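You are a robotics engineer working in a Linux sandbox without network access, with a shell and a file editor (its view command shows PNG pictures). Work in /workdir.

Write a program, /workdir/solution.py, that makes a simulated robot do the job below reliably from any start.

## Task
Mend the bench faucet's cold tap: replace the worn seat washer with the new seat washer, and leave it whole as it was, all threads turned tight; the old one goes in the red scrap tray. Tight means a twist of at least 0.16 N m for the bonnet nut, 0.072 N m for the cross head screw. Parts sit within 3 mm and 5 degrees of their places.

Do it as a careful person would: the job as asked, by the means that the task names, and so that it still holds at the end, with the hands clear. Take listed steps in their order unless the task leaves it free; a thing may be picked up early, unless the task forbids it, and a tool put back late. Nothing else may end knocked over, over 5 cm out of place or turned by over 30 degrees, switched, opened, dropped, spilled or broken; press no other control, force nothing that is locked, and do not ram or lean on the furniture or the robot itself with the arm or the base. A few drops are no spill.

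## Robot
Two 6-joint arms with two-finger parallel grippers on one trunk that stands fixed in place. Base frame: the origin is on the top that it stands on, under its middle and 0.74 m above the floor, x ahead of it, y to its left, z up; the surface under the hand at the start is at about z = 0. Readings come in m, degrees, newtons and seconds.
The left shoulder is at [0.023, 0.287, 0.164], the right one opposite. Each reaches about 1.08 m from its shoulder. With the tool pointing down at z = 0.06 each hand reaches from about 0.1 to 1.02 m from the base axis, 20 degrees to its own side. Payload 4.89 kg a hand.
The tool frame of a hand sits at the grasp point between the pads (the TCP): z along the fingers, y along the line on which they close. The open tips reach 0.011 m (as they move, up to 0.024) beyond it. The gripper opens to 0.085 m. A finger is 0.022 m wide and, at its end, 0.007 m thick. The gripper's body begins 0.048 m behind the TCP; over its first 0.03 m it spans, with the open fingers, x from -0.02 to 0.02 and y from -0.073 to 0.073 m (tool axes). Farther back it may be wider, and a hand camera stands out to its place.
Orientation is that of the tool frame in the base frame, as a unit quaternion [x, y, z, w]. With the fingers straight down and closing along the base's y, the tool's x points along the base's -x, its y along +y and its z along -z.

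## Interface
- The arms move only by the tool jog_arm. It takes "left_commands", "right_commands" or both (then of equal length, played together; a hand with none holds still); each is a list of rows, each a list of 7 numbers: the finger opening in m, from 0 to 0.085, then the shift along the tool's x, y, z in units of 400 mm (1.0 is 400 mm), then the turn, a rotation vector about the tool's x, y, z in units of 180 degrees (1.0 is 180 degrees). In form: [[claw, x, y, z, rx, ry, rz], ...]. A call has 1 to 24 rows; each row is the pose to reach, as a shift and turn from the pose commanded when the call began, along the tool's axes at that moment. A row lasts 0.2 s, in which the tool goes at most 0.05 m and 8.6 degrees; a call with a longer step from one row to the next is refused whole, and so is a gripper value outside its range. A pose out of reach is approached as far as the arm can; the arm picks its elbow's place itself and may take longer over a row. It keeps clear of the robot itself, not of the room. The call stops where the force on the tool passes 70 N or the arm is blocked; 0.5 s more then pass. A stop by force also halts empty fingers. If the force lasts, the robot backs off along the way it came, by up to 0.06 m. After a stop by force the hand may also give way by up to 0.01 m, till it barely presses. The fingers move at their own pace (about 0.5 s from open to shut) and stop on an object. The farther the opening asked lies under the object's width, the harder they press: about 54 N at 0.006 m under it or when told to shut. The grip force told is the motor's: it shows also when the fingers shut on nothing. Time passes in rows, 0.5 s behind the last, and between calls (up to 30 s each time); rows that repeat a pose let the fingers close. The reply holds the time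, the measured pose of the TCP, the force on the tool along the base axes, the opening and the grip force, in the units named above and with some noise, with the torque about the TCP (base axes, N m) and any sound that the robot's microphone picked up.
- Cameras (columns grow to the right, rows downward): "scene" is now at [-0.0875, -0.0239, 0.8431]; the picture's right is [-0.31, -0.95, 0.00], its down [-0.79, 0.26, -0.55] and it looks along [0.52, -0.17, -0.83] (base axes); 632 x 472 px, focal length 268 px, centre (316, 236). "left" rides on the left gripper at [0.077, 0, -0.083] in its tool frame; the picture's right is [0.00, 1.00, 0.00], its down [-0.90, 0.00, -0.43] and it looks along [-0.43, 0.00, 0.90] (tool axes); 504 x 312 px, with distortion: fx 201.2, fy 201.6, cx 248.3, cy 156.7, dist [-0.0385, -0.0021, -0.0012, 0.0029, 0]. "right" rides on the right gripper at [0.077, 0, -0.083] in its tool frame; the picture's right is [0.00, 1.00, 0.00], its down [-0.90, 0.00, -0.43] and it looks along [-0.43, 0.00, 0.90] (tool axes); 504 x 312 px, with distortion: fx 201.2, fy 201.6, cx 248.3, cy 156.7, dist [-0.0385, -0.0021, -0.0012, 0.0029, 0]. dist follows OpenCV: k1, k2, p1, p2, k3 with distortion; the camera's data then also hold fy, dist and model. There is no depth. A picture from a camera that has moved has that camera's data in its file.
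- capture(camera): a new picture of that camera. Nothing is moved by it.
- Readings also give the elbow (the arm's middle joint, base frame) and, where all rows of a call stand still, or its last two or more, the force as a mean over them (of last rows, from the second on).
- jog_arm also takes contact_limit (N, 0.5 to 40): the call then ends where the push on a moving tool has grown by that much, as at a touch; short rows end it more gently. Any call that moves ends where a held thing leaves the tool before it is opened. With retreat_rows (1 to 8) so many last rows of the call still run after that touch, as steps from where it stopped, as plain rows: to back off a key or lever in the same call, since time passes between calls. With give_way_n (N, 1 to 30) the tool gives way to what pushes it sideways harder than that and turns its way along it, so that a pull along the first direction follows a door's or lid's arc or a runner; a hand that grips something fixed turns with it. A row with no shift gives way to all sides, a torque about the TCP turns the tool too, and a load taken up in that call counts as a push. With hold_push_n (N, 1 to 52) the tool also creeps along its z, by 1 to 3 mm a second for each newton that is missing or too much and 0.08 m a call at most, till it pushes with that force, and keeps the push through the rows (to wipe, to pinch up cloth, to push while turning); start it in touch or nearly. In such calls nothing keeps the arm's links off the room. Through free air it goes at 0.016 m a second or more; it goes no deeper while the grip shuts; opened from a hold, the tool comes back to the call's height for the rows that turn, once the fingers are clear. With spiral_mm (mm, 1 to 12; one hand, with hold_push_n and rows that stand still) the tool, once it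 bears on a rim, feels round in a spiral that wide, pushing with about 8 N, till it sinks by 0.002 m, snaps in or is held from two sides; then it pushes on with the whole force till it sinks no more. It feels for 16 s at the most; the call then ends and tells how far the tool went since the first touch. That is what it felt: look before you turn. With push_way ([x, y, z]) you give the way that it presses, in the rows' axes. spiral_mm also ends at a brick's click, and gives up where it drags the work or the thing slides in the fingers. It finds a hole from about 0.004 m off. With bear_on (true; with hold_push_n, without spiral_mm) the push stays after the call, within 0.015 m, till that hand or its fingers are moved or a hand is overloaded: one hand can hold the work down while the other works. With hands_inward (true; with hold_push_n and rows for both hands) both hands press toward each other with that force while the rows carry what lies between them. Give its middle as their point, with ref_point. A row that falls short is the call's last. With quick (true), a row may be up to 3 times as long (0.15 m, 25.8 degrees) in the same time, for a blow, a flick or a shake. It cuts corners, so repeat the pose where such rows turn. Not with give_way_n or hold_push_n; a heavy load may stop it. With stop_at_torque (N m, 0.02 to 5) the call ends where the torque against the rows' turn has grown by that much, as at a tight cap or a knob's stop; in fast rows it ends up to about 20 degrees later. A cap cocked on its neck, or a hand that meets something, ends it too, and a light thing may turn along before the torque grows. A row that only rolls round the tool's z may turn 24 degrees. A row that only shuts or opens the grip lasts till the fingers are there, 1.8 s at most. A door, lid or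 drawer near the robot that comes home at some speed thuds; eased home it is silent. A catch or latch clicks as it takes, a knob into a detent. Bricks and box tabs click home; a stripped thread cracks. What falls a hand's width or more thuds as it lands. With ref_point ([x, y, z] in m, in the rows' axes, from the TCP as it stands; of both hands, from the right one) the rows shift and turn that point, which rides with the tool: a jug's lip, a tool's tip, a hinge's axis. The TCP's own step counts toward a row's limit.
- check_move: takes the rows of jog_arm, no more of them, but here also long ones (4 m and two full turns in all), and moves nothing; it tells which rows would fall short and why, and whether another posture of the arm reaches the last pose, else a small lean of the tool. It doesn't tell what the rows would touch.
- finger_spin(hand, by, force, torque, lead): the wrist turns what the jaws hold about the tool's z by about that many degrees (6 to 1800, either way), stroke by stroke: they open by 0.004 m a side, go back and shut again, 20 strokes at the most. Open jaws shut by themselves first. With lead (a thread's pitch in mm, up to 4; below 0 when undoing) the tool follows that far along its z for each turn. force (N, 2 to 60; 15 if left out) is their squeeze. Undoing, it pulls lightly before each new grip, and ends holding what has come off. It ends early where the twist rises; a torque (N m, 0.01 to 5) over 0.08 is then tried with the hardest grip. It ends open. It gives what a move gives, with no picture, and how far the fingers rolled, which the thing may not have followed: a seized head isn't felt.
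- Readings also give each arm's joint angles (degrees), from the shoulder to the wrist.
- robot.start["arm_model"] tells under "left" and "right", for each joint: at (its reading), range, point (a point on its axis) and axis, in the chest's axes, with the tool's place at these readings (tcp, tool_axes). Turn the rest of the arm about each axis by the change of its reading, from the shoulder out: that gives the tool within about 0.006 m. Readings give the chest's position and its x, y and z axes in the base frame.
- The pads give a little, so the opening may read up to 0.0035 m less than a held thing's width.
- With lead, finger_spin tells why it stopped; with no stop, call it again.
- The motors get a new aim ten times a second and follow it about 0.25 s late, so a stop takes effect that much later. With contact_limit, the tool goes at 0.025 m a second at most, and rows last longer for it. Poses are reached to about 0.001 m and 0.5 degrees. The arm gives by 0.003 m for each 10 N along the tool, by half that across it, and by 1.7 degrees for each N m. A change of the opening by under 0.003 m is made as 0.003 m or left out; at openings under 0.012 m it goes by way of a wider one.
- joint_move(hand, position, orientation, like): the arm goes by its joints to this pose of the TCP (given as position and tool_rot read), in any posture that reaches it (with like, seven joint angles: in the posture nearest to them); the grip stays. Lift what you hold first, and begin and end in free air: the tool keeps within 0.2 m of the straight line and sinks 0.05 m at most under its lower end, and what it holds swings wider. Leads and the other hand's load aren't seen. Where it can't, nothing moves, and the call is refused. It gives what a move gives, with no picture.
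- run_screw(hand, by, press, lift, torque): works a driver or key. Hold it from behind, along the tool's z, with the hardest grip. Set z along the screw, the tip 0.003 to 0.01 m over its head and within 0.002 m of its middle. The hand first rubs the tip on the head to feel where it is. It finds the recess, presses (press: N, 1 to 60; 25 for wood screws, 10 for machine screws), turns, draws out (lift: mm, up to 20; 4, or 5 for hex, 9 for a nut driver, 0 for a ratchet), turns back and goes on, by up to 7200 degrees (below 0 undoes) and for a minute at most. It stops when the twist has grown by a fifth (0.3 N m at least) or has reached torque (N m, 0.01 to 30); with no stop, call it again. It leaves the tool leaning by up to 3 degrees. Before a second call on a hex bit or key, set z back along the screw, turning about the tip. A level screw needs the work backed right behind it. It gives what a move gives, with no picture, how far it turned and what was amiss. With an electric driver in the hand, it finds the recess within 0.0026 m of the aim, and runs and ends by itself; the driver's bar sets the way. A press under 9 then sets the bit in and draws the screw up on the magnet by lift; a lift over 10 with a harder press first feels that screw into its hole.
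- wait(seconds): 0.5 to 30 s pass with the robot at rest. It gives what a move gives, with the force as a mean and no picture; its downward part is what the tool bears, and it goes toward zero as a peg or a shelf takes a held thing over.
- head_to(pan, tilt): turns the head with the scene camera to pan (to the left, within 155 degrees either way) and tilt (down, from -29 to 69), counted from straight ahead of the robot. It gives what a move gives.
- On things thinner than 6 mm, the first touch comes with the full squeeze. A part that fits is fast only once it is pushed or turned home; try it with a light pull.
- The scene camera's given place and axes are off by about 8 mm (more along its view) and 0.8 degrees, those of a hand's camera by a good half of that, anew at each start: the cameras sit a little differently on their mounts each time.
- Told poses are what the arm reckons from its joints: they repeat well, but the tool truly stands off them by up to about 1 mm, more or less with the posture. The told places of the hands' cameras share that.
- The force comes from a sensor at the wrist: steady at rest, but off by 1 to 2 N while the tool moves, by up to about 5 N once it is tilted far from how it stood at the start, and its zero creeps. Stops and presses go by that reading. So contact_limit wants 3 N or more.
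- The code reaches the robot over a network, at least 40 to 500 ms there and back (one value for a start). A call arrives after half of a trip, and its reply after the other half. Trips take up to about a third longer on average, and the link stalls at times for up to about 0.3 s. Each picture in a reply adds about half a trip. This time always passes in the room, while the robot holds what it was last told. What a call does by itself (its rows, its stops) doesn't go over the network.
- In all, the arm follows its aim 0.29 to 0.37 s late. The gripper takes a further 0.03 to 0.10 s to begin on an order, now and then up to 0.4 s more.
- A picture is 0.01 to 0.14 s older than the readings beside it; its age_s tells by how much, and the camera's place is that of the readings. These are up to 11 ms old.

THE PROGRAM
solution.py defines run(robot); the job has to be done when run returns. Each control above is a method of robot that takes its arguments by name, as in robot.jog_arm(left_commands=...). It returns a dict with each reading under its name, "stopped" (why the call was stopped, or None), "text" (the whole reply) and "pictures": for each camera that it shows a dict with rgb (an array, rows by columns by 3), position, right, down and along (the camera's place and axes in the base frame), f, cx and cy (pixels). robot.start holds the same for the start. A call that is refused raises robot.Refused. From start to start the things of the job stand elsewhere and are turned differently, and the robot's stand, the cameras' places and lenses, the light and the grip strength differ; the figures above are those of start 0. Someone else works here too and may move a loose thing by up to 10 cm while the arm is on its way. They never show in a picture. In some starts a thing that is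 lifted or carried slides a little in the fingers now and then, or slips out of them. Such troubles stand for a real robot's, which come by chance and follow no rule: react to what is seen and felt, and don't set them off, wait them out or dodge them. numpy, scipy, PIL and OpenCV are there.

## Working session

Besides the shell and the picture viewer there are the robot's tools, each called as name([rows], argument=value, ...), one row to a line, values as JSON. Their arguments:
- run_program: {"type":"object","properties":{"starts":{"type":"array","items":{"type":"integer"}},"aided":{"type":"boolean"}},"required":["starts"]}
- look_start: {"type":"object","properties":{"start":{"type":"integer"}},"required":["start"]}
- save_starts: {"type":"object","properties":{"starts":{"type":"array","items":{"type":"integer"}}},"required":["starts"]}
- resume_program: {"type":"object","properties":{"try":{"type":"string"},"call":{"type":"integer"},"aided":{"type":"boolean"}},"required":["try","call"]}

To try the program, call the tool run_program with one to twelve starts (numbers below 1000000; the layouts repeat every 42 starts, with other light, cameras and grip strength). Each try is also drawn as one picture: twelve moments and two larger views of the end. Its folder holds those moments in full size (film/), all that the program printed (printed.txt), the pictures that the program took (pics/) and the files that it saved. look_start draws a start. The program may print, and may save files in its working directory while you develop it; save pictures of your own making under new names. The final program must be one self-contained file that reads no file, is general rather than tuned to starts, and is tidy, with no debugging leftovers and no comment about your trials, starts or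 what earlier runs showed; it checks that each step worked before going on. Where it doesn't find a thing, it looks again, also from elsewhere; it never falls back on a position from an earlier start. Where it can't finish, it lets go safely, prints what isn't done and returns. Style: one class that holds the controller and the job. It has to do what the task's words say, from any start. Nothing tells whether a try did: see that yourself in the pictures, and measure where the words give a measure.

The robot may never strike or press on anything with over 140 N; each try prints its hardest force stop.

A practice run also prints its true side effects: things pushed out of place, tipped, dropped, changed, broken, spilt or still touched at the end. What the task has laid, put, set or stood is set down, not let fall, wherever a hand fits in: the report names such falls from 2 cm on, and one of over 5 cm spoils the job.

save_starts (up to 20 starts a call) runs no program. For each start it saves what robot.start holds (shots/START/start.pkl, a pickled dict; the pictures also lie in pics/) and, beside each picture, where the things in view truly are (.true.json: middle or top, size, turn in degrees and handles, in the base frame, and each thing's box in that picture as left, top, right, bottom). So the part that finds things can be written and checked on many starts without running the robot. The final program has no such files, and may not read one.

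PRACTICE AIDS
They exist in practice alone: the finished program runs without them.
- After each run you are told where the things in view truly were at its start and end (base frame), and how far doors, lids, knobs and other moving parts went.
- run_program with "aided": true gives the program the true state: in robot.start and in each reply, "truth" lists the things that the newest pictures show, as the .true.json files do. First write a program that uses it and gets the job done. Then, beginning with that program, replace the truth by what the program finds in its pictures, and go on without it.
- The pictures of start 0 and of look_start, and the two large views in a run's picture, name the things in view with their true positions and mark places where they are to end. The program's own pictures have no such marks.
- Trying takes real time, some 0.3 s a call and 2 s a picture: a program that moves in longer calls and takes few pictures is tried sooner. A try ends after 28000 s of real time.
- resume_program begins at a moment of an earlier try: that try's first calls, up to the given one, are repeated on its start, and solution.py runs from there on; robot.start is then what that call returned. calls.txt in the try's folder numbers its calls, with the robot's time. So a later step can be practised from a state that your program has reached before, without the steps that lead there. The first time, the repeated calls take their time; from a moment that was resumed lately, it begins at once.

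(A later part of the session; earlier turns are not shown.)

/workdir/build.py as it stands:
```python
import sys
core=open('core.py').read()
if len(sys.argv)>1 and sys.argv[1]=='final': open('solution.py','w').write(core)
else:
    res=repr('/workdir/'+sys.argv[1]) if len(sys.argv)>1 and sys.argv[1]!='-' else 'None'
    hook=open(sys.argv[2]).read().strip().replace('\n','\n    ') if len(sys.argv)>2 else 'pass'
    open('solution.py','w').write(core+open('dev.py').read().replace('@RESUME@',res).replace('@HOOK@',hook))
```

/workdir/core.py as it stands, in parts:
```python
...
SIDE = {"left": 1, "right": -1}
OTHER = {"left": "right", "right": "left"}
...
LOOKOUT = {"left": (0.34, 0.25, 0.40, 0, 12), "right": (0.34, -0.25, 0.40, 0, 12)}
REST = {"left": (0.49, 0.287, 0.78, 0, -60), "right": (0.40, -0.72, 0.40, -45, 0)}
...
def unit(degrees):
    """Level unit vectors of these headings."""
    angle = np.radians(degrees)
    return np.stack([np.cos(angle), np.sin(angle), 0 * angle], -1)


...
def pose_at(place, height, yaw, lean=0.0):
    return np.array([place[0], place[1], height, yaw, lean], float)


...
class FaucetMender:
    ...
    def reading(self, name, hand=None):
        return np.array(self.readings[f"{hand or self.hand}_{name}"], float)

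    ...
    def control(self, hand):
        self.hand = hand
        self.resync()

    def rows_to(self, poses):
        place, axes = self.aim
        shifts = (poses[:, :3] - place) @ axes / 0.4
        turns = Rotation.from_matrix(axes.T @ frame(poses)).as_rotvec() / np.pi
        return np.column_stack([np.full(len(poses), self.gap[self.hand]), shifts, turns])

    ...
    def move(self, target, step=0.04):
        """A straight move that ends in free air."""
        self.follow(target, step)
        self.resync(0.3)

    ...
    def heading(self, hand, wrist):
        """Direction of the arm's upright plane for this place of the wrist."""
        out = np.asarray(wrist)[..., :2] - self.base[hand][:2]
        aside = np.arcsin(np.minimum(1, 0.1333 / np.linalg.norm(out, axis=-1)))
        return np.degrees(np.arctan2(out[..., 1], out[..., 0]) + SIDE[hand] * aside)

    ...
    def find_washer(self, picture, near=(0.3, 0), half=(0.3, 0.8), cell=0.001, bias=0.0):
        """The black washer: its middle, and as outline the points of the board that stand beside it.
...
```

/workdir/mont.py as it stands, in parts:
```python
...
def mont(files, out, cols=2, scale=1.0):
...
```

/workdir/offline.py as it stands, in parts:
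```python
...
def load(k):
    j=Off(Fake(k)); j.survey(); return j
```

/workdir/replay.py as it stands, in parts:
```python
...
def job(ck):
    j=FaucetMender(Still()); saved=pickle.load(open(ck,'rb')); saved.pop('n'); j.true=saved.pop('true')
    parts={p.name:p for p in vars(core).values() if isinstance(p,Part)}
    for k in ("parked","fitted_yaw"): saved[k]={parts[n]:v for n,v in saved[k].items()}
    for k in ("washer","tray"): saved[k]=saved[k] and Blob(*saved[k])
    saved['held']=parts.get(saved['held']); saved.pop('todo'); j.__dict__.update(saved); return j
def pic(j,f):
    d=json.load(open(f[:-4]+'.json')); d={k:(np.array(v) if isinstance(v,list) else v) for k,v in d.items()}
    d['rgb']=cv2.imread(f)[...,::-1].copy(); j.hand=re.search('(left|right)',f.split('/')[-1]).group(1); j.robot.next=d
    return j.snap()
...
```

```bash
cd /workdir && echo "--- 7"; tail -22 runs/034_start7/x_log.txt | cut -c1-190; echo "--- 29"; tail -22 runs/034_start29/x_log.txt | cut -c1-190; echo "--- 15"; tail -32 runs/034_start15/x_log.txt | cut -c1-190; echo "--- 21"; cat runs/034_start21/x_log.txt | cut -c1-190
```

```text
--- 7
296  559.8 l   337.0  -154.7  120.7  -63.8   0.2 F   0.8  -0.1   1.5 Tz  0.02 g 20.4 50N feel<touch_down<lower_onto_tap<refit  STOP
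297  561.6 l   337.0  -154.6  120.7  -63.8   0.2 F   0.9   0.2   0.2 Tz  0.02 g 36.4  0N set_fingers<open_for<press_home<refit  
298  563.3 l   337.0  -154.3  171.6  -63.8  -0.3 F   0.2  -0.4  -1.4 Tz -0.01 g 36.4  0N move<press_home<refit  
299  565.0 l   337.1  -154.3  171.6  -63.8  -0.3 F   0.5  -0.2  -1.1 Tz -0.02 g  0.0 36N set_fingers<press_home<refit  
300  566.1 l   337.1  -154.3  171.6  -63.8  -0.1 F   0.8  -0.4  -1.3 Tz  0.00 g  0.0 37N move<settle<touch_down<press_home<refit  
301  567.8 l   337.4  -154.8  159.7  -63.8  -0.1 F  -0.2  -0.5   1.2 Tz  0.01 g  0.0 41N feel<touch_down<press_home<refit  STOP
302  570.7 l   337.5  -154.7  158.6  -63.7  -0.4 F  -5.6   8.5  39.7 Tz  0.02 g  0.0 41N press_home<refit snap 
303  572.9 l   337.3  -154.4  158.9  -63.8  -0.1 F   0.1   0.2   2.5 Tz  0.01 g  0.0 40N bear<press_home<refit  
304  574.0 l   337.3  -154.3  169.6  -63.8  -0.1 F  -0.4  -0.1  -0.5 Tz  0.00 g  0.0 37N move<rise<press_home<refit  
== call 304 t 574 done: fit the cartridge 
305  575.7 l   337.3  -154.3  169.7  -63.8  -0.1 F  -0.1  -0.3  -0.8 Tz  0.00 g 42.8  0N set_fingers<open_for<pick_up<refit_nut  
306  576.8 l   337.6  -154.3  209.3  -63.8  -0.1 F   0.1  -0.6  -1.3 Tz  0.00 g 42.8  0N move<travel<pick_up<refit_nut  
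307  580.1 l   489.9  -260.9  209.7   26.6   0.1 F   0.0  -0.6  -0.8 Tz  0.01 g 42.8  0N move<travel<pick_up<refit_nut  
308  581.9 l   490.1  -260.8   82.1   26.6   0.1 F   0.3  -0.9   0.0 Tz  0.02 g 42.8  0N move<travel<pick_up<refit_nut  
309  583.0 l   490.2  -260.9   82.3   26.6   0.1 F   0.6  -0.6   0.2 Tz  0.02 g 42.8  0N move<settle<pick_up<refit_nut  
310  586.5 l   490.5  -260.6   32.4   26.6   0.1 F   0.1   0.1   0.2 Tz  0.02 g 42.8  0N feel<pick_up<refit_nut  
311  587.6 l   490.5  -260.6   32.5   26.6   0.1 F   0.1   0.1   0.3 Tz  0.02 g 42.8  0N move<settle<pick_up<refit_nut  
312  589.3 l   490.5  -260.6   32.4   26.6   0.1 F  -0.2   0.3   0.5 Tz  0.03 g  0.0 41N set_fingers<close_on<pick_up<refit_nut  
313  591.1 l   490.5  -260.6   32.4   26.6   0.1 F  -0.2   0.2   0.3 Tz  0.02 g 12.0  0N set_fingers<let_go_safely  
314  595.0 l   490.3  -260.2   96.1   26.6   0.1 F  -0.1  -0.1  -0.9 Tz  0.00 g 12.0  0N feel<let_go_safely  
315  598.7 l   490.6  -260.9  154.8   26.6   0.1 F  -0.1   0.0  -0.9 Tz -0.01 g 12.0  0N feel<let_go_safely  
316  602.4 l   490.5  -260.7  210.0   26.6   0.1 F   0.2  -0.3  -0.7 Tz  0.00 g 12.0  0N feel<let_go_safely  
--- 29
208  483.7 l   423.6   286.2  185.3   29.9  -0.1 F   0.4  -0.5  -0.6 Tz  0.02 g 25.9 42N move<settle<touch_down<return_driver<take_off_handle  
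209  485.1 l   422.4   286.3  185.0   29.4   0.3 F   0.2  -0.1  -0.6 Tz  0.03 g 25.9 42N move<settle<touch_down<return_driver<take_off_handle  
210  489.6 l   423.0   286.3  129.0   29.9   0.2 F   0.2   0.0   0.5 Tz  0.02 g 25.9 42N feel<touch_down<return_driver<take_off_handle  STOP
211  491.8 l   422.9   286.2  128.9   29.9   0.2 F   0.2  -0.1   0.0 Tz  0.02 g 41.6  0N set_fingers<open_for<return_driver<take_off_handle  
212  494.1 l   422.4   286.2  198.5   29.9   0.5 F   0.1  -0.2  -0.7 Tz  0.00 g 41.6  0N move<rise<return_driver<take_off_handle  
213  495.6 l   422.4   286.3  209.6   29.9   0.5 F   0.1  -0.2  -0.8 Tz -0.01 g 41.6  0N move<travel<hover_over_tap<grip_at_tap<take_off_handle  
214  499.3 l   290.5  -107.7  209.2  -63.8   0.0 F   0.0  -0.1  -0.6 Tz -0.01 g 41.6  0N move<travel<hover_over_tap<grip_at_tap<take_off_handle  
215  501.5 l   290.4  -107.7  209.2  -64.1  -0.1 F  -0.4  -0.1  -0.4 Tz -0.01 g 54.7  0N set_fingers<open_for<grip_at_tap<take_off_handle  
216  502.9 l   290.4  -107.6  182.3  -64.1  -0.1 F   0.0  -0.1   0.0 Tz  0.01 g 54.7  0N move<settle<grip_at_tap<take_off_handle  
217  506.8 l   290.3  -107.7  131.0  -64.1  -0.1 F  -0.2  -0.2   0.1 Tz  0.01 g 54.7  0N feel<grip_at_tap<take_off_handle  
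218  508.3 l   290.3  -107.8  131.1  -64.1  -0.1 F  -0.2  -0.2   0.2 Tz  0.00 g 54.7  0N move<settle<grip_at_tap<take_off_handle  
219  510.4 l   290.3  -107.9  131.3  -63.8   0.0 F   0.2  -0.6   0.1 Tz  0.00 g 39.6 42N set_fingers<close_on<grip_at_tap<take_off_handle  
220  513.4 l   290.2  -107.6  139.8  -63.8  -0.1 F  -0.4  -0.2  -1.2 Tz -0.01 g 39.6 42N pull_free<take_off_handle  
   ~held 220 fluted cold handle [ 0.6  0.1 14.8] tilt 0 
221  517.6 l   290.4  -107.5  193.7  -63.8  -0.1 F  -0.1  -0.4  -1.8 Tz -0.01 g 39.6 42N feel<pull_free<take_off_handle  
222  519.6 l   290.6  -107.4  224.1  -63.8   0.1 F   0.1  -0.2  -1.5 Tz  0.00 g 39.6 42N move<travel<set_down<park<take_off_handle  
223  521.6 l   380.2  -239.8  223.7  -63.8   0.2 F  -1.0   0.4  -0.4 Tz  0.00 g  0.0 31N move<travel<set_down<park<take_off_handle thud STOP
   !! 223 stopped in row 5 (left hand): the held thing left the tool; the commanded pose is now the measured one
   ~moved 223 fluted cold handle [0.29, -0.107, 0.209] -> [0.42, -0.167, 0.022] yaw -64.0 125.0 tilt 88
224  523.6 l   380.3  -239.8  223.6  -63.9  -0.1 F  -0.6   0.6  -0.2 Tz  0.00 g 12.1  0N set_fingers<let_go_safely  
   ~moved 224 fluted cold handle [0.42, -0.167, 0.022] -> [0.496, -0.15, 0.02] yaw 125.0 -6.0 tilt 90
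225  525.0 l   380.3  -239.8  223.6  -63.9  -0.1 F  -0.6   0.6  -0.1 Tz  0.02 g 12.1  0N feel<let_go_safely  
--- 15
 19   26.4 l   237.8   -70.6  230.5    7.3   0.0 F  -0.5  -0.1   0.3 Tz  0.01 g 85.1  0N move<travel<calibrate_camera<use<survey  
 20 capture snap<calibrate_camera<use<survey
 21   28.5 l   238.1   -70.7  230.0   97.4  -0.1 F  -0.2  -0.5   0.3 Tz  0.01 g 85.1  0N roll<turn_to<travel<calibrate_camera<use<survey  
 22   29.6 l   238.1   -70.7  230.0   97.4  -0.1 F  -0.3  -0.5   0.3 Tz  0.01 g 85.1  0N move<travel<calibrate_camera<use<survey  
 23 capture snap<calibrate_camera<use<survey
== call 23 t 30 done: survey the bench worker left tap-true [-0.7 -2.1]
 24   33.0 l   360.0   249.5  229.3  113.7   0.1 F  -0.2  -0.1   0.1 Tz  0.01 g 85.1  0N move<travel<grip_washer<take_washer<lay_washer_ready  
 25   35.2 l   147.1   234.6  209.7  130.1 -15.2 F   0.4  -0.2  -0.6 Tz -0.02 g 85.1  0N move<travel<grip_washer<take_washer<lay_washer_ready  
 26   36.9 l   146.1   234.3   85.7  130.1 -14.9 F  -0.1  -0.4   0.4 Tz  0.00 g 85.1  0N move<travel<grip_washer<take_washer<lay_washer_ready  
 27 capture snap<grip_washer<take_washer<lay_washer_ready
 28   39.6 l   146.1   234.2   85.8  130.1 -14.8 F  -0.3  -0.2   0.2 Tz  0.00 g 29.2  0N set_fingers<open_for<grip_washer<take_washer<lay_washer_read  
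 29   40.7 l   140.7   240.9   53.1  130.1 -14.8 F  -0.1  -0.3   0.5 Tz -0.01 g 29.2  0N move<settle<grip_washer<take_washer<lay_washer_ready  
 30   42.7 l   140.9   241.0   34.7  130.1 -14.8 F  -0.2  -0.3   0.1 Tz -0.02 g 29.2  0N feel<grip_washer<take_washer<lay_washer_ready  STOP
 31   44.3 l   140.9   240.9   34.6  130.1 -14.8 F  -0.4  -0.7   3.1 Tz -0.04 g 29.2  0N set_fingers<open_for<grip_washer<take_washer<lay_washer_read  
 32   45.8 l   140.6   241.2   64.2  130.1 -14.8 F  -0.1  -0.4  -0.8 Tz -0.04 g 29.2  0N move<rise<grip_washer<take_washer<lay_washer_ready  
 33   48.0 l   141.1   241.0  209.5  130.1 -14.9 F   0.2  -0.7  -0.3 Tz -0.02 g 85.1  0N move<travel<grip_washer<take_washer<lay_washer_ready  
 34   49.1 l   150.7   228.4  209.6  129.7 -15.3 F  -0.3   0.1  -0.4 Tz -0.02 g 85.1  0N move<travel<grip_washer<take_washer<lay_washer_ready  
 35   51.1 l   150.5   229.6   86.2  129.6 -15.1 F   0.0  -0.2  -0.4 Tz  0.00 g 85.1  0N move<travel<grip_washer<take_washer<lay_washer_ready  
 36 capture snap<grip_washer<take_washer<lay_washer_ready
 37   54.1 l   150.4   229.6   86.2  129.6 -15.1 F   0.0  -0.3  -0.3 Tz -0.01 g 28.8  0N set_fingers<open_for<grip_washer<take_washer<lay_washer_read  
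 38   55.2 l   145.3   235.9   62.0  130.1 -15.1 F   0.3  -0.1   0.2 Tz  0.00 g 28.8  0N move<settle<grip_washer<take_washer<lay_washer_ready  
 39   57.5 l   145.7   235.7   36.8  130.1 -15.1 F   0.1  -0.2   0.6 Tz  0.00 g 28.8  0N feel<grip_washer<take_washer<lay_washer_ready  
 40   59.3 l   145.7   235.7   36.8  130.1 -15.1 F   0.1  -0.1   0.7 Tz  0.01 g  7.9  0N set_fingers<close_on<grip_washer<take_washer<lay_washer_read  
 41   61.0 l   145.7   235.8   36.8  130.1 -15.1 F   0.1  -0.4   0.5 Tz  0.00 g 28.8  0N set_fingers<open_for<grip_washer<take_washer<lay_washer_read  
 42   62.5 l   145.4   235.7   66.7  130.1 -15.0 F  -0.2  -0.8  -0.1 Tz -0.04 g 28.8  0N move<rise<grip_washer<take_washer<lay_washer_ready  
 43   64.8 l   145.9   236.1  209.2  130.2 -15.1 F  -0.6  -0.2  -0.5 Tz -0.04 g 85.1  0N move<travel<grip_washer<take_washer<lay_washer_ready  
 44   66.0 l   155.6   224.5  209.2  130.2 -15.2 F  -0.4   0.0  -0.2 Tz -0.02 g 85.1  0N move<travel<grip_washer<take_washer<lay_washer_ready  
 45   67.5 l   155.7   224.1   95.5  129.6 -14.9 F  -0.2  -0.3   0.3 Tz -0.03 g 85.1  0N move<travel<grip_washer<take_washer<lay_washer_ready  
 46 capture snap<grip_washer<take_washer<lay_washer_ready
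 47   70.0 l   155.7   224.2   95.5  129.6 -14.9 F  -0.2  -0.3   0.3 Tz -0.01 g 85.1  0N set_fingers<let_go_safely  
 48   73.8 l   155.4   224.5  154.7  129.6 -14.9 F   0.0  -0.2  -0.4 Tz -0.01 g 85.1  0N feel<let_go_safely  
 49   77.5 l   156.1   224.6  209.4  129.6 -14.9 F  -0.2  -0.4  -0.2 Tz -0.03 g 85.1  0N feel<let_go_safely  
--- 21
  1    2.6 r   339.4  -250.0  399.9   -0.1  12.2 F   0.4   0.2  -0.1 Tz  0.03 g 85.2  0N move<survey  
  2    4.7 l   339.8   250.3  399.8    0.1  11.9 F   0.0   0.1   0.5 Tz  0.02 g 85.2  0N move<survey  
  3 capture snap<survey
  4 capture snap<survey
  5    6.7 r   340.4  -249.7  399.8   -0.1  11.7 F   0.1   0.5   0.2 Tz  0.04 g 85.2  0N move<search<locate<survey  
  6 capture snap<search<locate<survey
  7    9.4 r   299.2   -50.2  399.8    0.0  11.7 F   0.4  -0.5   0.1 Tz  0.00 g 85.2  0N move<search<locate<survey  
  8 capture snap<search<locate<survey
  9   12.4 l   339.7   250.4  399.8   -0.0  11.9 F  -0.2   0.0   0.6 Tz  0.02 g 85.2  0N set_fingers<let_go_safely  
 10   13.7 l   339.7   250.4  399.8   -0.0  11.9 F   0.2   0.0   0.5 Tz  0.02 g 85.2  0N feel<let_go_safely  
```

```bash
cd /workdir && cat replay.py offline.py t1.py mont.py; ls runs/034_start15/pics | head -30; ls v | head -50
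```

```text
import pickle,json,glob,re,numpy as np,cv2
import core
from core import *
np.set_printoptions(suppress=True,precision=4,linewidth=160)
class Still:
    Refused=ValueError
    def __init__(s): s.start=pickle.load(open('shots/0/start.pkl','rb'))
    def capture(s,camera): return {'pictures':{camera:s.next}}
def job(ck):
    j=FaucetMender(Still()); saved=pickle.load(open(ck,'rb')); saved.pop('n'); j.true=saved.pop('true')
    parts={p.name:p for p in vars(core).values() if isinstance(p,Part)}
    for k in ("parked","fitted_yaw"): saved[k]={parts[n]:v for n,v in saved[k].items()}
    for k in ("washer","tray"): saved[k]=saved[k] and Blob(*saved[k])
    saved['held']=parts.get(saved['held']); saved.pop('todo'); j.__dict__.update(saved); return j
def pic(j,f):
    d=json.load(open(f[:-4]+'.json')); d={k:(np.array(v) if isinstance(v,list) else v) for k,v in d.items()}
    d['rgb']=cv2.imread(f)[...,::-1].copy(); j.hand=re.search('(left|right)',f.split('/')[-1]).group(1); j.robot.next=d
    return j.snap()
def show(view,keys=('wood','mat')):
    l=np.clip(np.exp(view['light'])*110,0,255).astype(np.uint8); im=np.dstack([l,l,l])
    for k,c in zip(keys,(2,1,0)): im[view[k],c]=255
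    return im
import pickle,numpy as np,importlib,time
import core
from core import *
L=pickle.load(open('layouts.pkl','rb'))
class Fake:
    Refused=ValueError
    def __init__(s,k):
        s.start=pickle.load(open('shots/%d/start.pkl'%k,'rb')); s.k=k
        s.p={h:pickle.load(open(L[k]['dir']+'/x_over%s.pkl'%h[0].upper(),'rb')) for h in SIDE}
    def capture(s,camera): return s.p[camera]
class Off(FaucetMender):
    def move(s,t,*a,**k): s.pose=t
    def resync(s,*a): s.pose=s.measured_pose()
    def search(s,find,what): raise RuntimeError('search '+what)
    def use(s,h): s.hand=h
    def measured_pose(s,hand=None): return np.array(LOOKOUT[hand or s.hand],float)
def load(k):
    j=Off(Fake(k)); j.survey(); return j
from offline import *
import sys
for k in map(int,sys.argv[1:]):
    t0=time.process_time()
    l=L[k]
    try: j=load(k)
    except RuntimeError as e: print(k,e); continue
    err=lambda p,n:'%3.0f'%(1000*distance(p,l[n]['centre'])) if n in l else '  -'
    h,p=j.plan_washer_grip()
    n=0; spots=[]
    for i in range(6):
        s=next(j.free_spots(),None)
        if s is None: break
        j.parked[i]=s; spots.append(distance(s,j.tap))
    tp=j.tray_pose(j.worker)
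    print('%2d'%k,'drv %3.0f'%((j.driver_yaw-l['short cross screwdriver']['yaw']+30)%60-30),'wash',err(j.washer.centre,'new seat washer'),'%2.0f'%(1000*(j.washer.centre[2]-l['new seat washer']['centre'][2])),'wall %.2f'%j.wall,j.worker[0],h[0],p[3:],'clr %2.0f'%(1000*j.clearance(h,p)[0]),'spots',len(spots),'%.2f'%max(spots+[0]),'tray',tp if tp is None else tp[4],'%.1fs'%(time.process_time()-t0))
import sys, cv2, numpy as np
def mont(files, out, cols=2, scale=1.0):
    ims=[cv2.imread(f) if isinstance(f,str) else f for f in files]
    ims=[cv2.resize(i,None,fx=scale,fy=scale,interpolation=cv2.INTER_CUBIC if scale>1 else cv2.INTER_AREA) if scale!=1 else i for i in ims]
    h=max(i.shape[0] for i in ims); w=max(i.shape[1] for i in ims)
    rows=(len(ims)+cols-1)//cols
    M=np.zeros((rows*h,cols*w,3),np.uint8)
    for k,i in enumerate(ims):
        r,c=divmod(k,cols); M[r*h:r*h+i.shape[0],c*w:c*w+i.shape[1]]=i
    cv2.imwrite(out,M)
if __name__=='__main__':
    mont(sys.argv[4:],sys.argv[1],int(sys.argv[2]),float(sys.argv[3]))
000_left.json
000_left.png
000_right.json
000_right.png
000_scene.json
000_scene.png
003_right.json
003_right.png
004_left.json
004_left.png
011_left.json
011_left.png
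014_left.json
014_left.png
017_left.json
017_left.png
020_left.json
020_left.png
024_left.json
024_left.png
027_left.json
027_left.png
032_left.json
032_left.png
044_left.json
044_left.png
056_left.json
056_left.png
a.png
m.png
m2.png
m3.png
o1
o2
```

```bash
cd /workdir && python - <<'E'
from replay import *
from mont import mont
j=job('runs/034_start15/x_ck23.pkl')
print(j.washer.centre, len(j.washer.outline), j.true.get('new seat washer'))
ims=[]
for n in ('032','044','056'):
    f='runs/034_start15/pics/%s_left.png'%n
    p=pic(j,f)
    for b in (0,0.008,-0.008):
        w=j.find_washer(p,j.washer.centre,0.13,0.0005,b); print(n,b,w and (w.centre,w.short,w.long,len(w.outline)))
    ims.append(cv2.imread(f))
ims.append(cv2.imread('runs/034_start15/pics/004_left.png'))
mont(ims,'v/m.png',2,1.5)
E
grep -o '"new seat washer"[^}]*' -m1 runs/034_start15/*.json 2>/dev/null | head -2; python -c "
import pickle;L=pickle.load(open('/workdir/layouts.pkl','rb'))
for k in (15,21,0,11): print(k,L[k].get('new seat washer'),L[k].get('faucet parts board'))"
```

```text
[0.137 0.246 0.006] 2307 {'name': 'new seat washer', 'centre': [0.139, 0.242, 0.006], 'size': [0.014, 0.014, 0.011], 'yaw': -107.0, 'tilt': 0, 'foot_top_z': [0.0, 0.011]}
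032 0 (array([0.1407, 0.2411, 0.006 ]), 0.0165, 0.017, 1565)
032 0.008 (array([0.1454, 0.2361, 0.015 ]), 0.0165, 0.017, 0)
032 -0.008 (array([0.1407, 0.2411, 0.006 ]), 0.0165, 0.017, 1565)
044 0 (array([0.1409, 0.2415, 0.006 ]), 0.0165, 0.0185, 1571)
044 0.008 (array([0.1457, 0.2361, 0.015 ]), 0.0165, 0.0185, 0)
044 -0.008 (array([0.1409, 0.2415, 0.006 ]), 0.0165, 0.0185, 1571)
056 0 (array([0.1408, 0.241 , 0.006 ]), 0.0165, 0.0185, 1566)
056 0.008 (array([0.1457, 0.2357, 0.015 ]), 0.0165, 0.0185, 0)
056 -0.008 (array([0.1408, 0.241 , 0.006 ]), 0.0165, 0.0185, 1566)
15 {'name': 'new seat washer', 'centre': [0.139, 0.242, 0.006], 'size': [0.014, 0.014, 0.011], 'yaw': -107.0, 'tilt': 0, 'foot_top_z': [0.0, 0.011]} {'name': 'faucet parts board', 'centre': [0.3, 0.31, 0.03], 'size': [0.24, 0.3, 0.059], 'yaw': -90.0, 'tilt': 0, 'foot_top_z': [0.0, 0.059]}
21 {'name': 'new seat washer', 'centre': [0.188, 0.442, 0.015], 'size': [0.014, 0.014, 0.011], 'yaw': 172.0, 'tilt': 0, 'foot_top_z': [0.009, 0.02]} None
0 {'name': 'new seat washer', 'centre': [0.196, 0.218, 0.007], 'size': [0.014, 0.014, 0.011], 'yaw': 3.0, 'tilt': 90, 'foot_top_z': [-0.001, 0.015]} {'name': 'faucet parts board', 'centre': [0.327, 0.357, 0.03], 'size': [0.24, 0.3, 0.059], 'yaw': -87.0, 'tilt': 0, 'foot_top_z': [0.0, 0.059]}
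11 {'name': 'new seat washer', 'centre': [0.086, 0.131, 0.006], 'size': [0.014, 0.014, 0.011], 'yaw': 158.0, 'tilt': 0, 'foot_top_z': [0.0, 0.011]} {'name': 'faucet parts board', 'centre': [0.263, 0.154, 0.03], 'size': [0.24, 0.3, 0.059], 'yaw': -90.0, 'tilt': 0, 'foot_top_z': [0.0, 0.059]}
```

View /workdir/v/m.png

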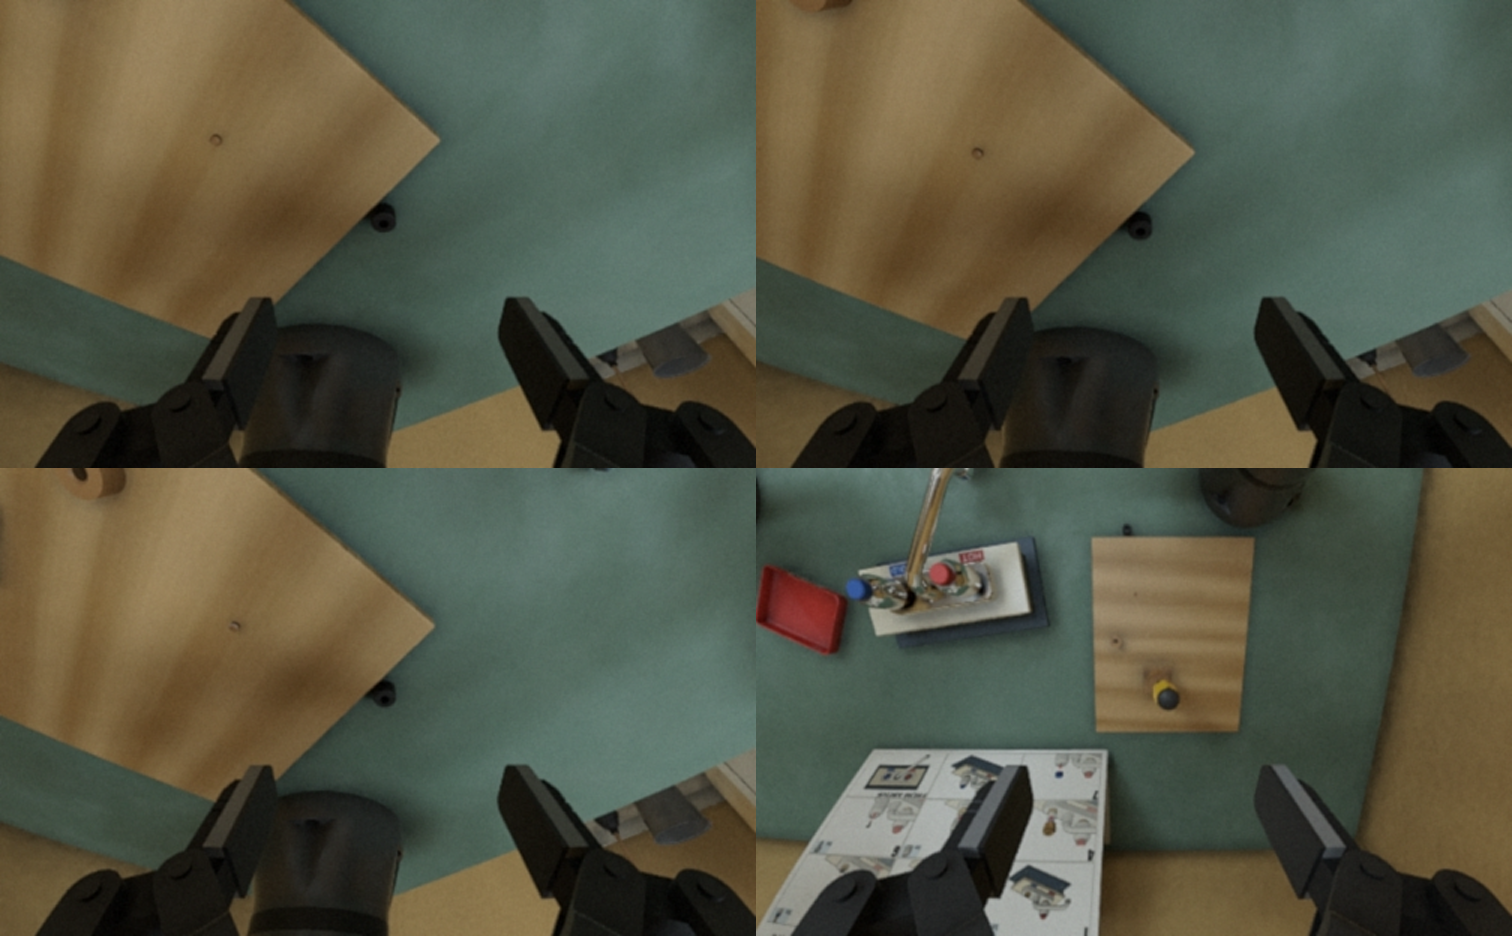

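```bash
cd /workdir && ls . old; grep -l "check_move" *.py old/*.py runs/*/*.py 2>/dev/null | head; grep -rh "would meet\|would" runs/0[01]*/printed.txt | cut -c1-260 | sort | uniq | head -12; cat hook1.py
```

```text
.:
build.py
core.py
dev.py
edit.py
geo.py
hook1.py
layouts.pkl
lib0.py
mont.py
offline.py
old
pics
probe_reach.py
proto.py
replay.py
runs
shots
solution.py
start0
t1.py
t2.py
tab.py
v

old:
core_030.py
core_033.py
survey.py
probe_reach.py
runs/013_start4/solution.py
runs/029_start0/solution.py
0.2 left hand would fall short: row 1, 2 (row 1: the arm would meet the robot's body; short by 0.032 m and 0.0 degrees; no clear posture reaches the last pose from here; it does with the tool turned by [-11.0, 11.0, 0.0] degrees about the base axes)
0.22 left hand would fall short: row 2 (row 2: the arm would meet the robot's body; short by 0.028 m and 0.0 degrees; no clear posture reaches the last pose from here; it does with the tool turned by [-11.0, 11.0, 0.0] degrees about the base axes)
0.24 left hand would fall short: row 2 (row 2: the arm would meet the robot's body; short by 0.008 m and 0.0 degrees; no clear posture reaches the last pose from here; it does with the tool turned by [-15.0, 0.0, 0.0] degrees about the base axes)
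[0.16, 0.25] right hand would fall short: row 1, 2 (row 1: the arm would meet the other arm; short by 0.047 m and 0.0 degrees; no clear posture reaches the last pose from here)
[0.16, 0.33] right hand would fall short: row 1, 2 (row 1: the arm would meet the other arm; short by 0.103 m and 0.0 degrees; no clear posture reaches the last pose from here)
[0.188, 0.442] right hand would fall short: row 1, 2 (row 1: the arm would meet the robot's body; short by 0.019 m and 0.0 degrees; no clear posture reaches the last pose from here)
[0.25, 0.448] right hand would fall short: row 1, 2 (row 1: joint 3 at its end (1 is at the shoulder); short by 0.018 m and 0.0 degrees; another posture of the arm reaches the last pose)
[0.25, 0.47] right hand would fall short: row 1, 2 (row 1: joint 3 at its end (1 is at the shoulder); short by 0.042 m and 0.0 degrees; no clear posture reaches the last pose from here; it does with the tool turned by [21.0, 21.0, 0.0] degrees about the base a
[0.3, 0.47] right hand would fall short: row 1, 2 (row 1: joint 3 at its end (1 is at the shoulder); short by 0.054 m and 0.0 degrees; another posture of the arm reaches the last pose)
left hand out of reach, approached as far as the arm can: row 3 (row 3: the arm would meet the robot's body; short by 0.016 m and 0.0 degrees)
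def probe(label, gap, z, dx=0, dy=0):
    yaw = job.yaws_at(job.tap, job.tap_yaw, 180)[0]
    job.hover_over_tap(yaw); job.set_fingers(gap)
    s = job.touch_down(pose_at(job.tap + dx * unit(yaw) + dy * unit(yaw + 90), z + FINGER_REACH, yaw), 0.015, 0.02)
    spy.say("PROBE", label, "gap", gap, "tip z %.1f" % ((z + s) * 1000), "reading gap", job.reading("finger_gap"))
    job.rise(0.03)
def held_probe(label, part, dys):
    yaw = job.yaws_at(job.tap, job.tap_yaw, 180)[0]
    for dy in dys:
        s = job.touch_down(job.over_tap(part, yaw) + [*(dy * unit(yaw + 90)), 0, 0], 0.014, 0.003)
        spy.say("HELD", label, "dy", dy, "standing %.1f" % (s * 1000)); job.move(job.over_tap(part, yaw, 0.014) + [*(dy * unit(yaw + 90)), 0, 0])
probe("stem top", 0.0, 0.135)
probe("nut top", 0.018, 0.122)
job.take_off_nut()
yaw = job.yaws_at(job.tap, job.tap_yaw, 180)[0]
probe("stem top", 0.0, 0.135)
job.grip_at_tap(CARTRIDGE, yaw); spy.say("cartridge gap", job.reading("finger_gap")); spy.say("pull", job.pull_free(28))
held_probe("cartridge", CARTRIDGE, (0.005, 0.003, 0.002, 0.0015, 0.001, 0))
job.park()
probe("washer top", 0.0, 0.101)
probe("rim", 0.029, 0.094); probe("rim", 0.02, 0.094); probe("rim", 0.016, 0.094)
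job.grip_at_tap(WORN_WASHER, yaw); spy.say("pull", job.pull_free(15))
held_probe("washer", WORN_WASHER, (0.005, 0.003, 0.002, 0.0015, 0.001, 0))
job.snap()
job.park()
probe("empty", 0.0, 0.094)
job.snap()
return
```

```bash
cd /workdir && python - <<'E'
import pickle,numpy as np
L=pickle.load(open('layouts.pkl','rb'))
for k in range(42):
    l=L[k]; w=l.get('new seat washer'); b=l.get('faucet parts board'); t=l['blue button cap']['centre']; tr=l.get('red scrap tray')
    if w is None: print(k,'no washer'); continue
    c=np.array(w['centre']); e=''
    if b:
        a=np.radians(b['yaw']); d=c[:2]-b['centre'][:2]; u=d@[np.cos(a),np.sin(a)]; v=d@[-np.sin(a),np.cos(a)]
        e='edge %4.0f'%(1000*max(abs(u)-0.12,abs(v)-0.15))
    print(k,'tap',t[:2],'washer',w['centre'],'tilt',w['tilt'],e,'rL %.2f rR %.2f'%(np.hypot(c[0]-.06,c[1]-.42),np.hypot(c[0]-.06,c[1]+.42)),'tray',tr and tr['centre'][:2], tr and 'rR %.2f'%np.hypot(tr['centre'][0]-.06,tr['centre'][1]+.42))
E
```

```text
0 tap [0.291, -0.002] washer [0.196, 0.218, 0.007] tilt 90 edge   12 rL 0.24 rR 0.65 tray [0.316, -0.243] rR 0.31
1 tap [0.409, -0.11] washer [0.237, 0.138, 0.015] tilt 0 edge  -30 rL 0.33 rR 0.59 tray [0.302, -0.315] rR 0.26
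2 tap [0.31, -0.152] washer [0.272, 0.081, 0.006] tilt 0 edge   39 rL 0.40 rR 0.54 tray [0.329, -0.403] rR 0.27
3 tap [0.224, -0.231] washer [0.089, 0.104, 0.006] tilt 0 edge   21 rL 0.32 rR 0.52 tray None None
4 tap [0.308, -0.04] washer [0.24, 0.387, 0.015] tilt 0 edge  -83 rL 0.18 rR 0.83 tray [0.31, -0.283] rR 0.29
5 tap [0.289, 0.011] washer [0.276, 0.421, 0.015] tilt 0 edge  -38 rL 0.22 rR 0.87 tray [0.34, -0.205] rR 0.35
6 tap [0.319, 0.089] washer [0.231, 0.325, 0.006] tilt 0 edge   42 rL 0.20 rR 0.76 tray [0.318, -0.134] rR 0.39
7 tap [0.338, -0.154] washer [0.218, 0.09, 0.015] tilt 0 edge    0 rL 0.37 rR 0.53 tray [0.339, -0.388] rR 0.28
8 tap [0.416, -0.08] washer [0.201, 0.183, 0.015] tilt 0 edge  -10 rL 0.28 rR 0.62 tray [0.338, -0.338] rR 0.29
9 tap [0.206, -0.15] washer [0.171, 0.141, 0.015] tilt 0 edge  -18 rL 0.30 rR 0.57 tray [0.259, -0.427] rR 0.20
10 tap [0.291, 0.117] washer [0.205, 0.394, 0.015] tilt 0 edge  -31 rL 0.15 rR 0.83 tray [0.306, -0.132] rR 0.38
11 tap [0.244, -0.21] washer [0.086, 0.131, 0.006] tilt 0 edge   27 rL 0.29 rR 0.55 tray [0.244, -0.456] rR 0.19
12 tap [0.31, 0.034] washer [0.263, 0.387, 0.015] tilt 0 edge  -80 rL 0.21 rR 0.83 tray [0.298, -0.24] rR 0.30
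13 tap [0.282, -0.212] washer [0.248, 0.044, 0.006] tilt 0 edge   34 rL 0.42 rR 0.50 tray [0.325, -0.439] rR 0.27
14 tap [0.393, -0.077] washer [0.222, 0.318, 0.015] tilt 0 edge  -57 rL 0.19 rR 0.76 tray [0.298, -0.352] rR 0.25
15 tap [0.235, -0.062] washer [0.139, 0.242, 0.006] tilt 0 edge   11 rL 0.19 rR 0.67 tray [0.245, -0.288] rR 0.23
16 tap [0.364, -0.142] washer [0.179, 0.097, 0.015] tilt 0 edge  -16 rL 0.34 rR 0.53 tray [0.287, -0.431] rR 0.23
17 tap [0.414, -0.05] washer [0.211, 0.312, 0.015] tilt 0 edge   -8 rL 0.19 rR 0.75 tray [0.333, -0.288] rR 0.30
18 tap [0.283, -0.24] washer [0.191, 0.057, 0.015] tilt 0 edge   -3 rL 0.39 rR 0.49 tray [0.345, -0.46] rR 0.29
19 tap [0.297, 0.038] washer [0.193, 0.342, 0.015] tilt 0 edge   -7 rL 0.15 rR 0.77 tray [0.268, -0.202] rR 0.30
20 tap [0.404, -0.181] washer [0.17, 0.052, 0.006] tilt 180 edge   25 rL 0.38 rR 0.48 tray [0.329, -0.427] rR 0.27
21 tap [0.314, 0.174] washer [0.188, 0.442, 0.015] tilt 0  rL 0.13 rR 0.87 tray [0.253, -0.083] rR 0.39
22 tap [0.315, -0.159] washer [0.214, 0.115, 0.015] tilt 0 edge  -21 rL 0.34 rR 0.56 tray [0.32, -0.429] rR 0.26
23 tap [0.303, 0.017] washer [0.242, 0.41, 0.015] tilt 0 edge  -22 rL 0.18 rR 0.85 tray [0.336, -0.266] rR 0.32
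24 tap [0.342, -0.226] washer [0.195, 0.074, 0.007] tilt 90 edge    9 rL 0.37 rR 0.51 tray None None
25 tap [0.282, 0.001] washer [0.221, 0.323, 0.015] tilt 0 edge   -8 rL 0.19 rR 0.76 tray [0.317, -0.202] rR 0.34
26 tap [0.241, -0.156] washer [0.218, 0.237, 0.015] tilt 0 edge  -82 rL 0.24 rR 0.68 tray [0.275, -0.349] rR 0.23
27 tap [0.259, -0.193] washer [0.164, 0.088, 0.015] tilt 0 edge   -9 rL 0.35 rR 0.52 tray [0.299, -0.386] rR 0.24
28 tap [0.356, -0.195] washer [0.188, 0.21, 0.015] tilt 0 edge  -46 rL 0.25 rR 0.64 tray [0.322, -0.485] rR 0.27
29 tap [0.291, -0.108] washer [0.199, 0.305, 0.007] tilt 90 edge   12 rL 0.18 rR 0.74 tray [0.336, -0.357] rR 0.28
30 tap [0.339, -0.242] washer [0.153, 0.06, 0.015] tilt 0 edge  -42 rL 0.37 rR 0.49 tray [0.3, -0.419] rR 0.24
31 tap [0.251, 0.006] washer [0.167, 0.34, 0.015] tilt 0 edge  -27 rL 0.13 rR 0.77 tray [0.288, -0.216] rR 0.31
32 tap [0.316, 0.106] washer [0.253, 0.511, 0.015] tilt 0  rL 0.21 rR 0.95 tray [0.323, -0.18] rR 0.36
33 tap [0.335, 0.091] washer [0.25, 0.448, 0.015] tilt 0 edge  -41 rL 0.19 rR 0.89 tray [0.312, -0.186] rR 0.34
34 tap [0.327, -0.078] washer [0.231, 0.205, 0.015] tilt 0 edge  -26 rL 0.27 rR 0.65 tray [0.336, -0.368] rR 0.28
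35 tap [0.313, 0.096] washer [0.174, 0.411, 0.006] tilt 180 edge   26 rL 0.11 rR 0.84 tray [0.303, -0.165] rR 0.35
36 tap [0.34, 0.119] washer [0.236, 0.359, 0.015] tilt 0 edge  -11 rL 0.19 rR 0.80 tray [0.317, -0.157] rR 0.37
37 tap [0.401, -0.128] washer [0.198, 0.277, 0.015] tilt 0 edge  -63 rL 0.20 rR 0.71 tray [0.294, -0.309] rR 0.26
38 tap [0.302, -0.066] washer [0.136, 0.2, 0.006] tilt 0 edge   14 rL 0.23 rR 0.62 tray [0.281, -0.254] rR 0.28
39 tap [0.402, 0.117] washer [0.224, 0.338, 0.015] tilt 0 edge  -12 rL 0.18 rR 0.78 tray [0.297, -0.121] rR 0.38
40 tap [0.281, -0.033] washer [0.186, 0.277, 0.015] tilt 0 edge  -15 rL 0.19 rR 0.71 tray [0.299, -0.283] rR 0.28
41 tap [0.241, -0.2] washer [0.196, 0.187, 0.015] tilt 0 edge  -21 rL 0.27 rR 0.62 tray [0.318, -0.473] rR 0.26
```

```bash
cd /workdir && cat > hook_reach.py <<'E'
import re
rng = np.random.default_rng(int(abs(robot.start["left_position"][0]) * 1e6 + abs(robot.start["right_position"][1]) * 1e5))
for hand in sorted(SIDE, key=lambda hand: SIDE[hand] * job.reading("position", hand)[1]):
    job.control(hand); job.move(np.array(LOOKOUT[hand], float))
data = []
for hand in ("left", "right"):
    job.control(OTHER[hand]); job.move(np.array(REST[OTHER[hand]], float))
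    job.control(hand); job.move(np.array(LOOKOUT[hand], float))
    for k in range(200):
        lean = rng.choice([0, rng.uniform(-30, 0), rng.uniform(0, 62), rng.uniform(0, 62)])
        z = rng.choice([rng.uniform(0.02, 0.05), rng.uniform(0.02, 0.25)])
        if k % 4 == 3:
            x = rng.uniform(0.05, 0.4)
            pl = np.array([(x, SIDE[hand] * -y) for y in np.linspace(-0.1, 0.55, 21)])
        else:
            a = -SIDE[hand] * rng.uniform(-15, 85)
            pl = job.base[hand][:2] + np.linspace(0.40, 0.08, 21)[:, None] * unit(a)[:2]
        yaw = job.heading(hand, pl[12]) + rng.uniform(-150, 150)
        poses = np.array([pose_at((pl[0] + job.pose[:2]) / 2, 0.3, yaw / 2, 0), pose_at(pl[0], 0.27, yaw, lean)] + [pose_at(p, z, yaw, lean) for p in pl])
        try: text = robot.check_move(**{hand + "_commands": job.rows_to(poses).tolist()})["text"]
        except robot.Refused as e: text = "REFUSED " + str(e)
        data.append((hand, poses, text))
    job.control(OTHER[hand]); job.move(np.array(LOOKOUT[OTHER[hand]], float))
pickle.dump(data, open("x_reach.pkl", "wb"))
return
E
python build.py - hook_reach.py
```

```text
(no output)
```

run_program(starts=[1,5,6,10,12,21], aided=true)

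```text
start 1: the program ran to its end; ended at 70 s after 408 calls; force stops 0; side effects: none; picture: runs/035_start1/film.png
truly, at the start (base frame, m): bench faucet middle [0.37, -0.067, 0.077], turned -77.0 degrees; fluted cold handle middle [0.409, -0.11, 0.116], turned -77.0 degrees; blue button cap middle [0.409, -0.11, 0.144], turned -77.0 degrees; scrap top [0.302, -0.315, 0.004], turned -117.0 degrees; faucet leaflet middle [0.617, -0.075, 0.133], turned -90.0 degrees; short cross screwdriver middle [0.4, 0.221, 0.086], turned -86.0 degrees; red shop towel middle [0.323, -0.624, 0.018], its own corners [[0.279, -0.615, 0.001], [0.243, -0.682, 0.015], [0.362, -0.772, 0.003], [0.341, -0.497, 0.001]], 33% lying open
truly, at the end (base frame, m): bench faucet middle [0.37, -0.067, 0.077], turned -77.0 degrees; new seat washer middle [0.237, 0.138, 0.015], turned -81.0 degrees; fluted cold handle middle [0.409, -0.11, 0.116], turned -77.0 degrees; blue button cap middle [0.409, -0.11, 0.144], turned -77.0 degrees; scrap top [0.302, -0.315, 0.004], turned -117.0 degrees; short cross screwdriver middle [0.4, 0.221, 0.086], turned -86.0 degrees; faucet parts board middle [0.337, 0.235, 0.03], turned -86.0 degrees; red scrap tray middle [0.302, -0.315, 0.011], turned -117.0 degrees

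start 5: the program ran to its end; ended at 68 s after 408 calls; force stops 0; side effects: none; picture: runs/035_start5/film.png
truly, at the start (base frame, m): bench faucet middle [0.306, 0.067, 0.077], turned -137.0 degrees; fluted cold handle middle [0.289, 0.011, 0.116], turned -137.0 degrees; blue button cap middle [0.289, 0.011, 0.144], turned -137.0 degrees; scrap top [0.34, -0.205, 0.004], turned -120.0 degrees; short cross screwdriver middle [0.445, 0.379, 0.086], turned -98.0 degrees; faucet leaflet middle [0.614, -0.009, 0.133], turned -92.0 degrees; faucet parts board middle [0.387, 0.407, 0.03], turned -98.0 degrees; red scrap tray middle [0.34, -0.205, 0.011], turned -120.0 degrees
truly, at the end (base frame, m): bench faucet middle [0.306, 0.067, 0.077], turned -137.0 degrees; fluted cold handle middle [0.289, 0.011, 0.116], turned -137.0 degrees; blue button cap middle [0.289, 0.011, 0.144], turned -137.0 degrees; scrap top [0.34, -0.205, 0.004], turned -120.0 degrees; short cross screwdriver middle [0.445, 0.379, 0.086], turned -98.0 degrees; red scrap tray middle [0.34, -0.205, 0.011], turned -120.0 degrees; faucet parts board middle [0.387, 0.407, 0.03], turned -98.0 degrees

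start 6: the program ran to its end; ended at 113 s after 408 calls; force stops 0; side effects: none; picture: runs/035_start6/film.png
truly, at the start (base frame, m): bench faucet middle [0.266, 0.115, 0.077], turned -56.0 degrees; fluted cold handle middle [0.319, 0.089, 0.116], turned -56.0 degrees; blue button cap middle [0.319, 0.089, 0.144], turned -56.0 degrees; scrap top [0.318, -0.134, 0.004], turned -96.0 degrees; short cross screwdriver middle [0.423, 0.468, 0.086], turned -90.0 degrees; faucet leaflet middle [0.624, 0.096, 0.133], turned -90.0 degrees; red scrap tray middle [0.318, -0.134, 0.011], turned -96.0 degrees; faucet parts board middle [0.362, 0.487, 0.03], turned -90.0 degrees
truly, at the end (base frame, m): bench faucet middle [0.266, 0.115, 0.077], turned -56.0 degrees; new seat washer middle [0.231, 0.325, 0.006], turned 6.0 degrees; fluted cold handle middle [0.319, 0.089, 0.116], turned -56.0 degrees; blue button cap middle [0.319, 0.089, 0.144], turned -56.0 degrees; scrap top [0.318, -0.134, 0.004], turned -96.0 degrees; short cross screwdriver middle [0.423, 0.468, 0.086], turned -90.0 degrees; red scrap tray middle [0.318, -0.134, 0.011], turned -96.0 degrees; red shop towel middle [0.323, -0.424, 0.018], its own corners [[0.279, -0.415, 0.001], [0.243, -0.482, 0.015], [0.361, -0.573, 0.003], [0.341, -0.297, 0.001]], 33% lying open; faucet leaflet middle [0.624, 0.096, 0.133], turned -90.0 degrees

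start 10: the program ran to its end; ended at 89 s after 408 calls; force stops 0; side effects: none; picture: runs/035_start10/film.png
truly, at the start (base frame, m): bench faucet middle [0.238, 0.141, 0.077], turned -54.0 degrees; new seat washer middle [0.205, 0.394, 0.015], turned 97.0 degrees; fluted cold handle middle [0.291, 0.117, 0.116], turned -54.0 degrees; blue button cap middle [0.291, 0.117, 0.144], turned -54.0 degrees; scrap top [0.306, -0.132, 0.004], turned -63.0 degrees; short cross screwdriver middle [0.368, 0.48, 0.086], turned -74.0 degrees; faucet leaflet middle [0.623, 0.133, 0.133], turned -88.0 degrees; faucet parts board middle [0.304, 0.482, 0.03], turned -74.0 degrees; red scrap tray middle [0.306, -0.132, 0.011], turned -63.0 degrees
truly, at the end (base frame, m): bench faucet middle [0.238, 0.141, 0.077], turned -54.0 degrees; new seat washer middle [0.205, 0.394, 0.015], turned 97.0 degrees; fluted cold handle middle [0.291, 0.117, 0.116], turned -54.0 degrees; blue button cap middle [0.291, 0.117, 0.144], turned -54.0 degrees; scrap top [0.306, -0.132, 0.004], turned -63.0 degrees; short cross screwdriver middle [0.368, 0.48, 0.086], turned -74.0 degrees; red scrap tray middle [0.306, -0.132, 0.011], turned -63.0 degrees; red shop towel middle [0.323, -0.424, 0.018], its own corners [[0.279, -0.415, 0.001], [0.243, -0.482, 0.015], [0.361, -0.573, 0.003], [0.341, -0.297, 0.001]], 33% lying open; faucet leaflet middle [0.623, 0.133, 0.133], turned -88.0 degrees

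start 12: the program ran to its end; ended at 205 s after 408 calls; force stops 0; side effects: none; picture: runs/035_start12/film.png
truly, at the start (base frame, m): bench faucet middle [0.26, 0.065, 0.077], turned -61.0 degrees; fluted cold handle middle [0.31, 0.034, 0.116], turned -61.0 degrees; blue button cap middle [0.31, 0.034, 0.144], turned -61.0 degrees; scrap top [0.298, -0.24, 0.004], turned -69.0 degrees; short cross screwdriver middle [0.396, 0.371, 0.086], turned -85.0 degrees; faucet leaflet middle [0.623, 0.051, 0.133], turned -91.0 degrees; red scrap tray middle [0.298, -0.24, 0.011], turned -69.0 degrees; faucet parts board middle [0.333, 0.385, 0.03], turned -85.0 degrees
truly, at the end (base frame, m): bench faucet middle [0.26, 0.065, 0.077], turned -61.0 degrees; new seat washer middle [0.263, 0.387, 0.015], turned 147.0 degrees; fluted cold handle middle [0.31, 0.034, 0.116], turned -61.0 degrees; blue button cap middle [0.31, 0.034, 0.144], turned -61.0 degrees; scrap top [0.298, -0.24, 0.004], turned -69.0 degrees; short cross screwdriver middle [0.396, 0.371, 0.086], turned -85.0 degrees; red scrap tray middle [0.298, -0.24, 0.011], turned -69.0 degrees; faucet parts board middle [0.333, 0.385, 0.03], turned -85.0 degrees

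start 21: the program ran to its end; ended at 104 s after 408 calls; force stops 0; side effects: none; picture: runs/035_start21/film.png
truly, at the start (base frame, m): bench faucet middle [0.26, 0.196, 0.077], turned -52.0 degrees; new seat washer middle [0.188, 0.442, 0.015], turned 172.0 degrees; fluted cold handle middle [0.314, 0.174, 0.116], turned -52.0 degrees; blue button cap middle [0.314, 0.174, 0.144], turned -52.0 degrees; scrap top [0.253, -0.083, 0.004], turned -120.0 degrees; faucet leaflet middle [0.576, 0.221, 0.133], turned -91.0 degrees; short cross screwdriver middle [0.363, 0.529, 0.086], turned -94.0 degrees; red scrap tray middle [0.253, -0.083, 0.011], turned -120.0 degrees
truly, at the end (base frame, m): bench faucet middle [0.26, 0.196, 0.077], turned -52.0 degrees; fluted cold handle middle [0.314, 0.174, 0.116], turned -52.0 degrees; blue button cap middle [0.314, 0.174, 0.144], turned -52.0 degrees; scrap top [0.253, -0.083, 0.004], turned -120.0 degrees; faucet leaflet middle [0.576, 0.221, 0.133], turned -91.0 degrees; short cross screwdriver middle [0.363, 0.529, 0.086], turned -94.0 degrees; red shop towel middle [0.273, -0.374, 0.018], its own corners [[0.229, -0.365, 0.001], [0.193, -0.432, 0.015], [0.311, -0.523, 0.003], [0.291, -0.247, 0.001]], 33% lying open; red scrap tray middle [0.253, -0.083, 0.011], turned -120.0 degrees
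```

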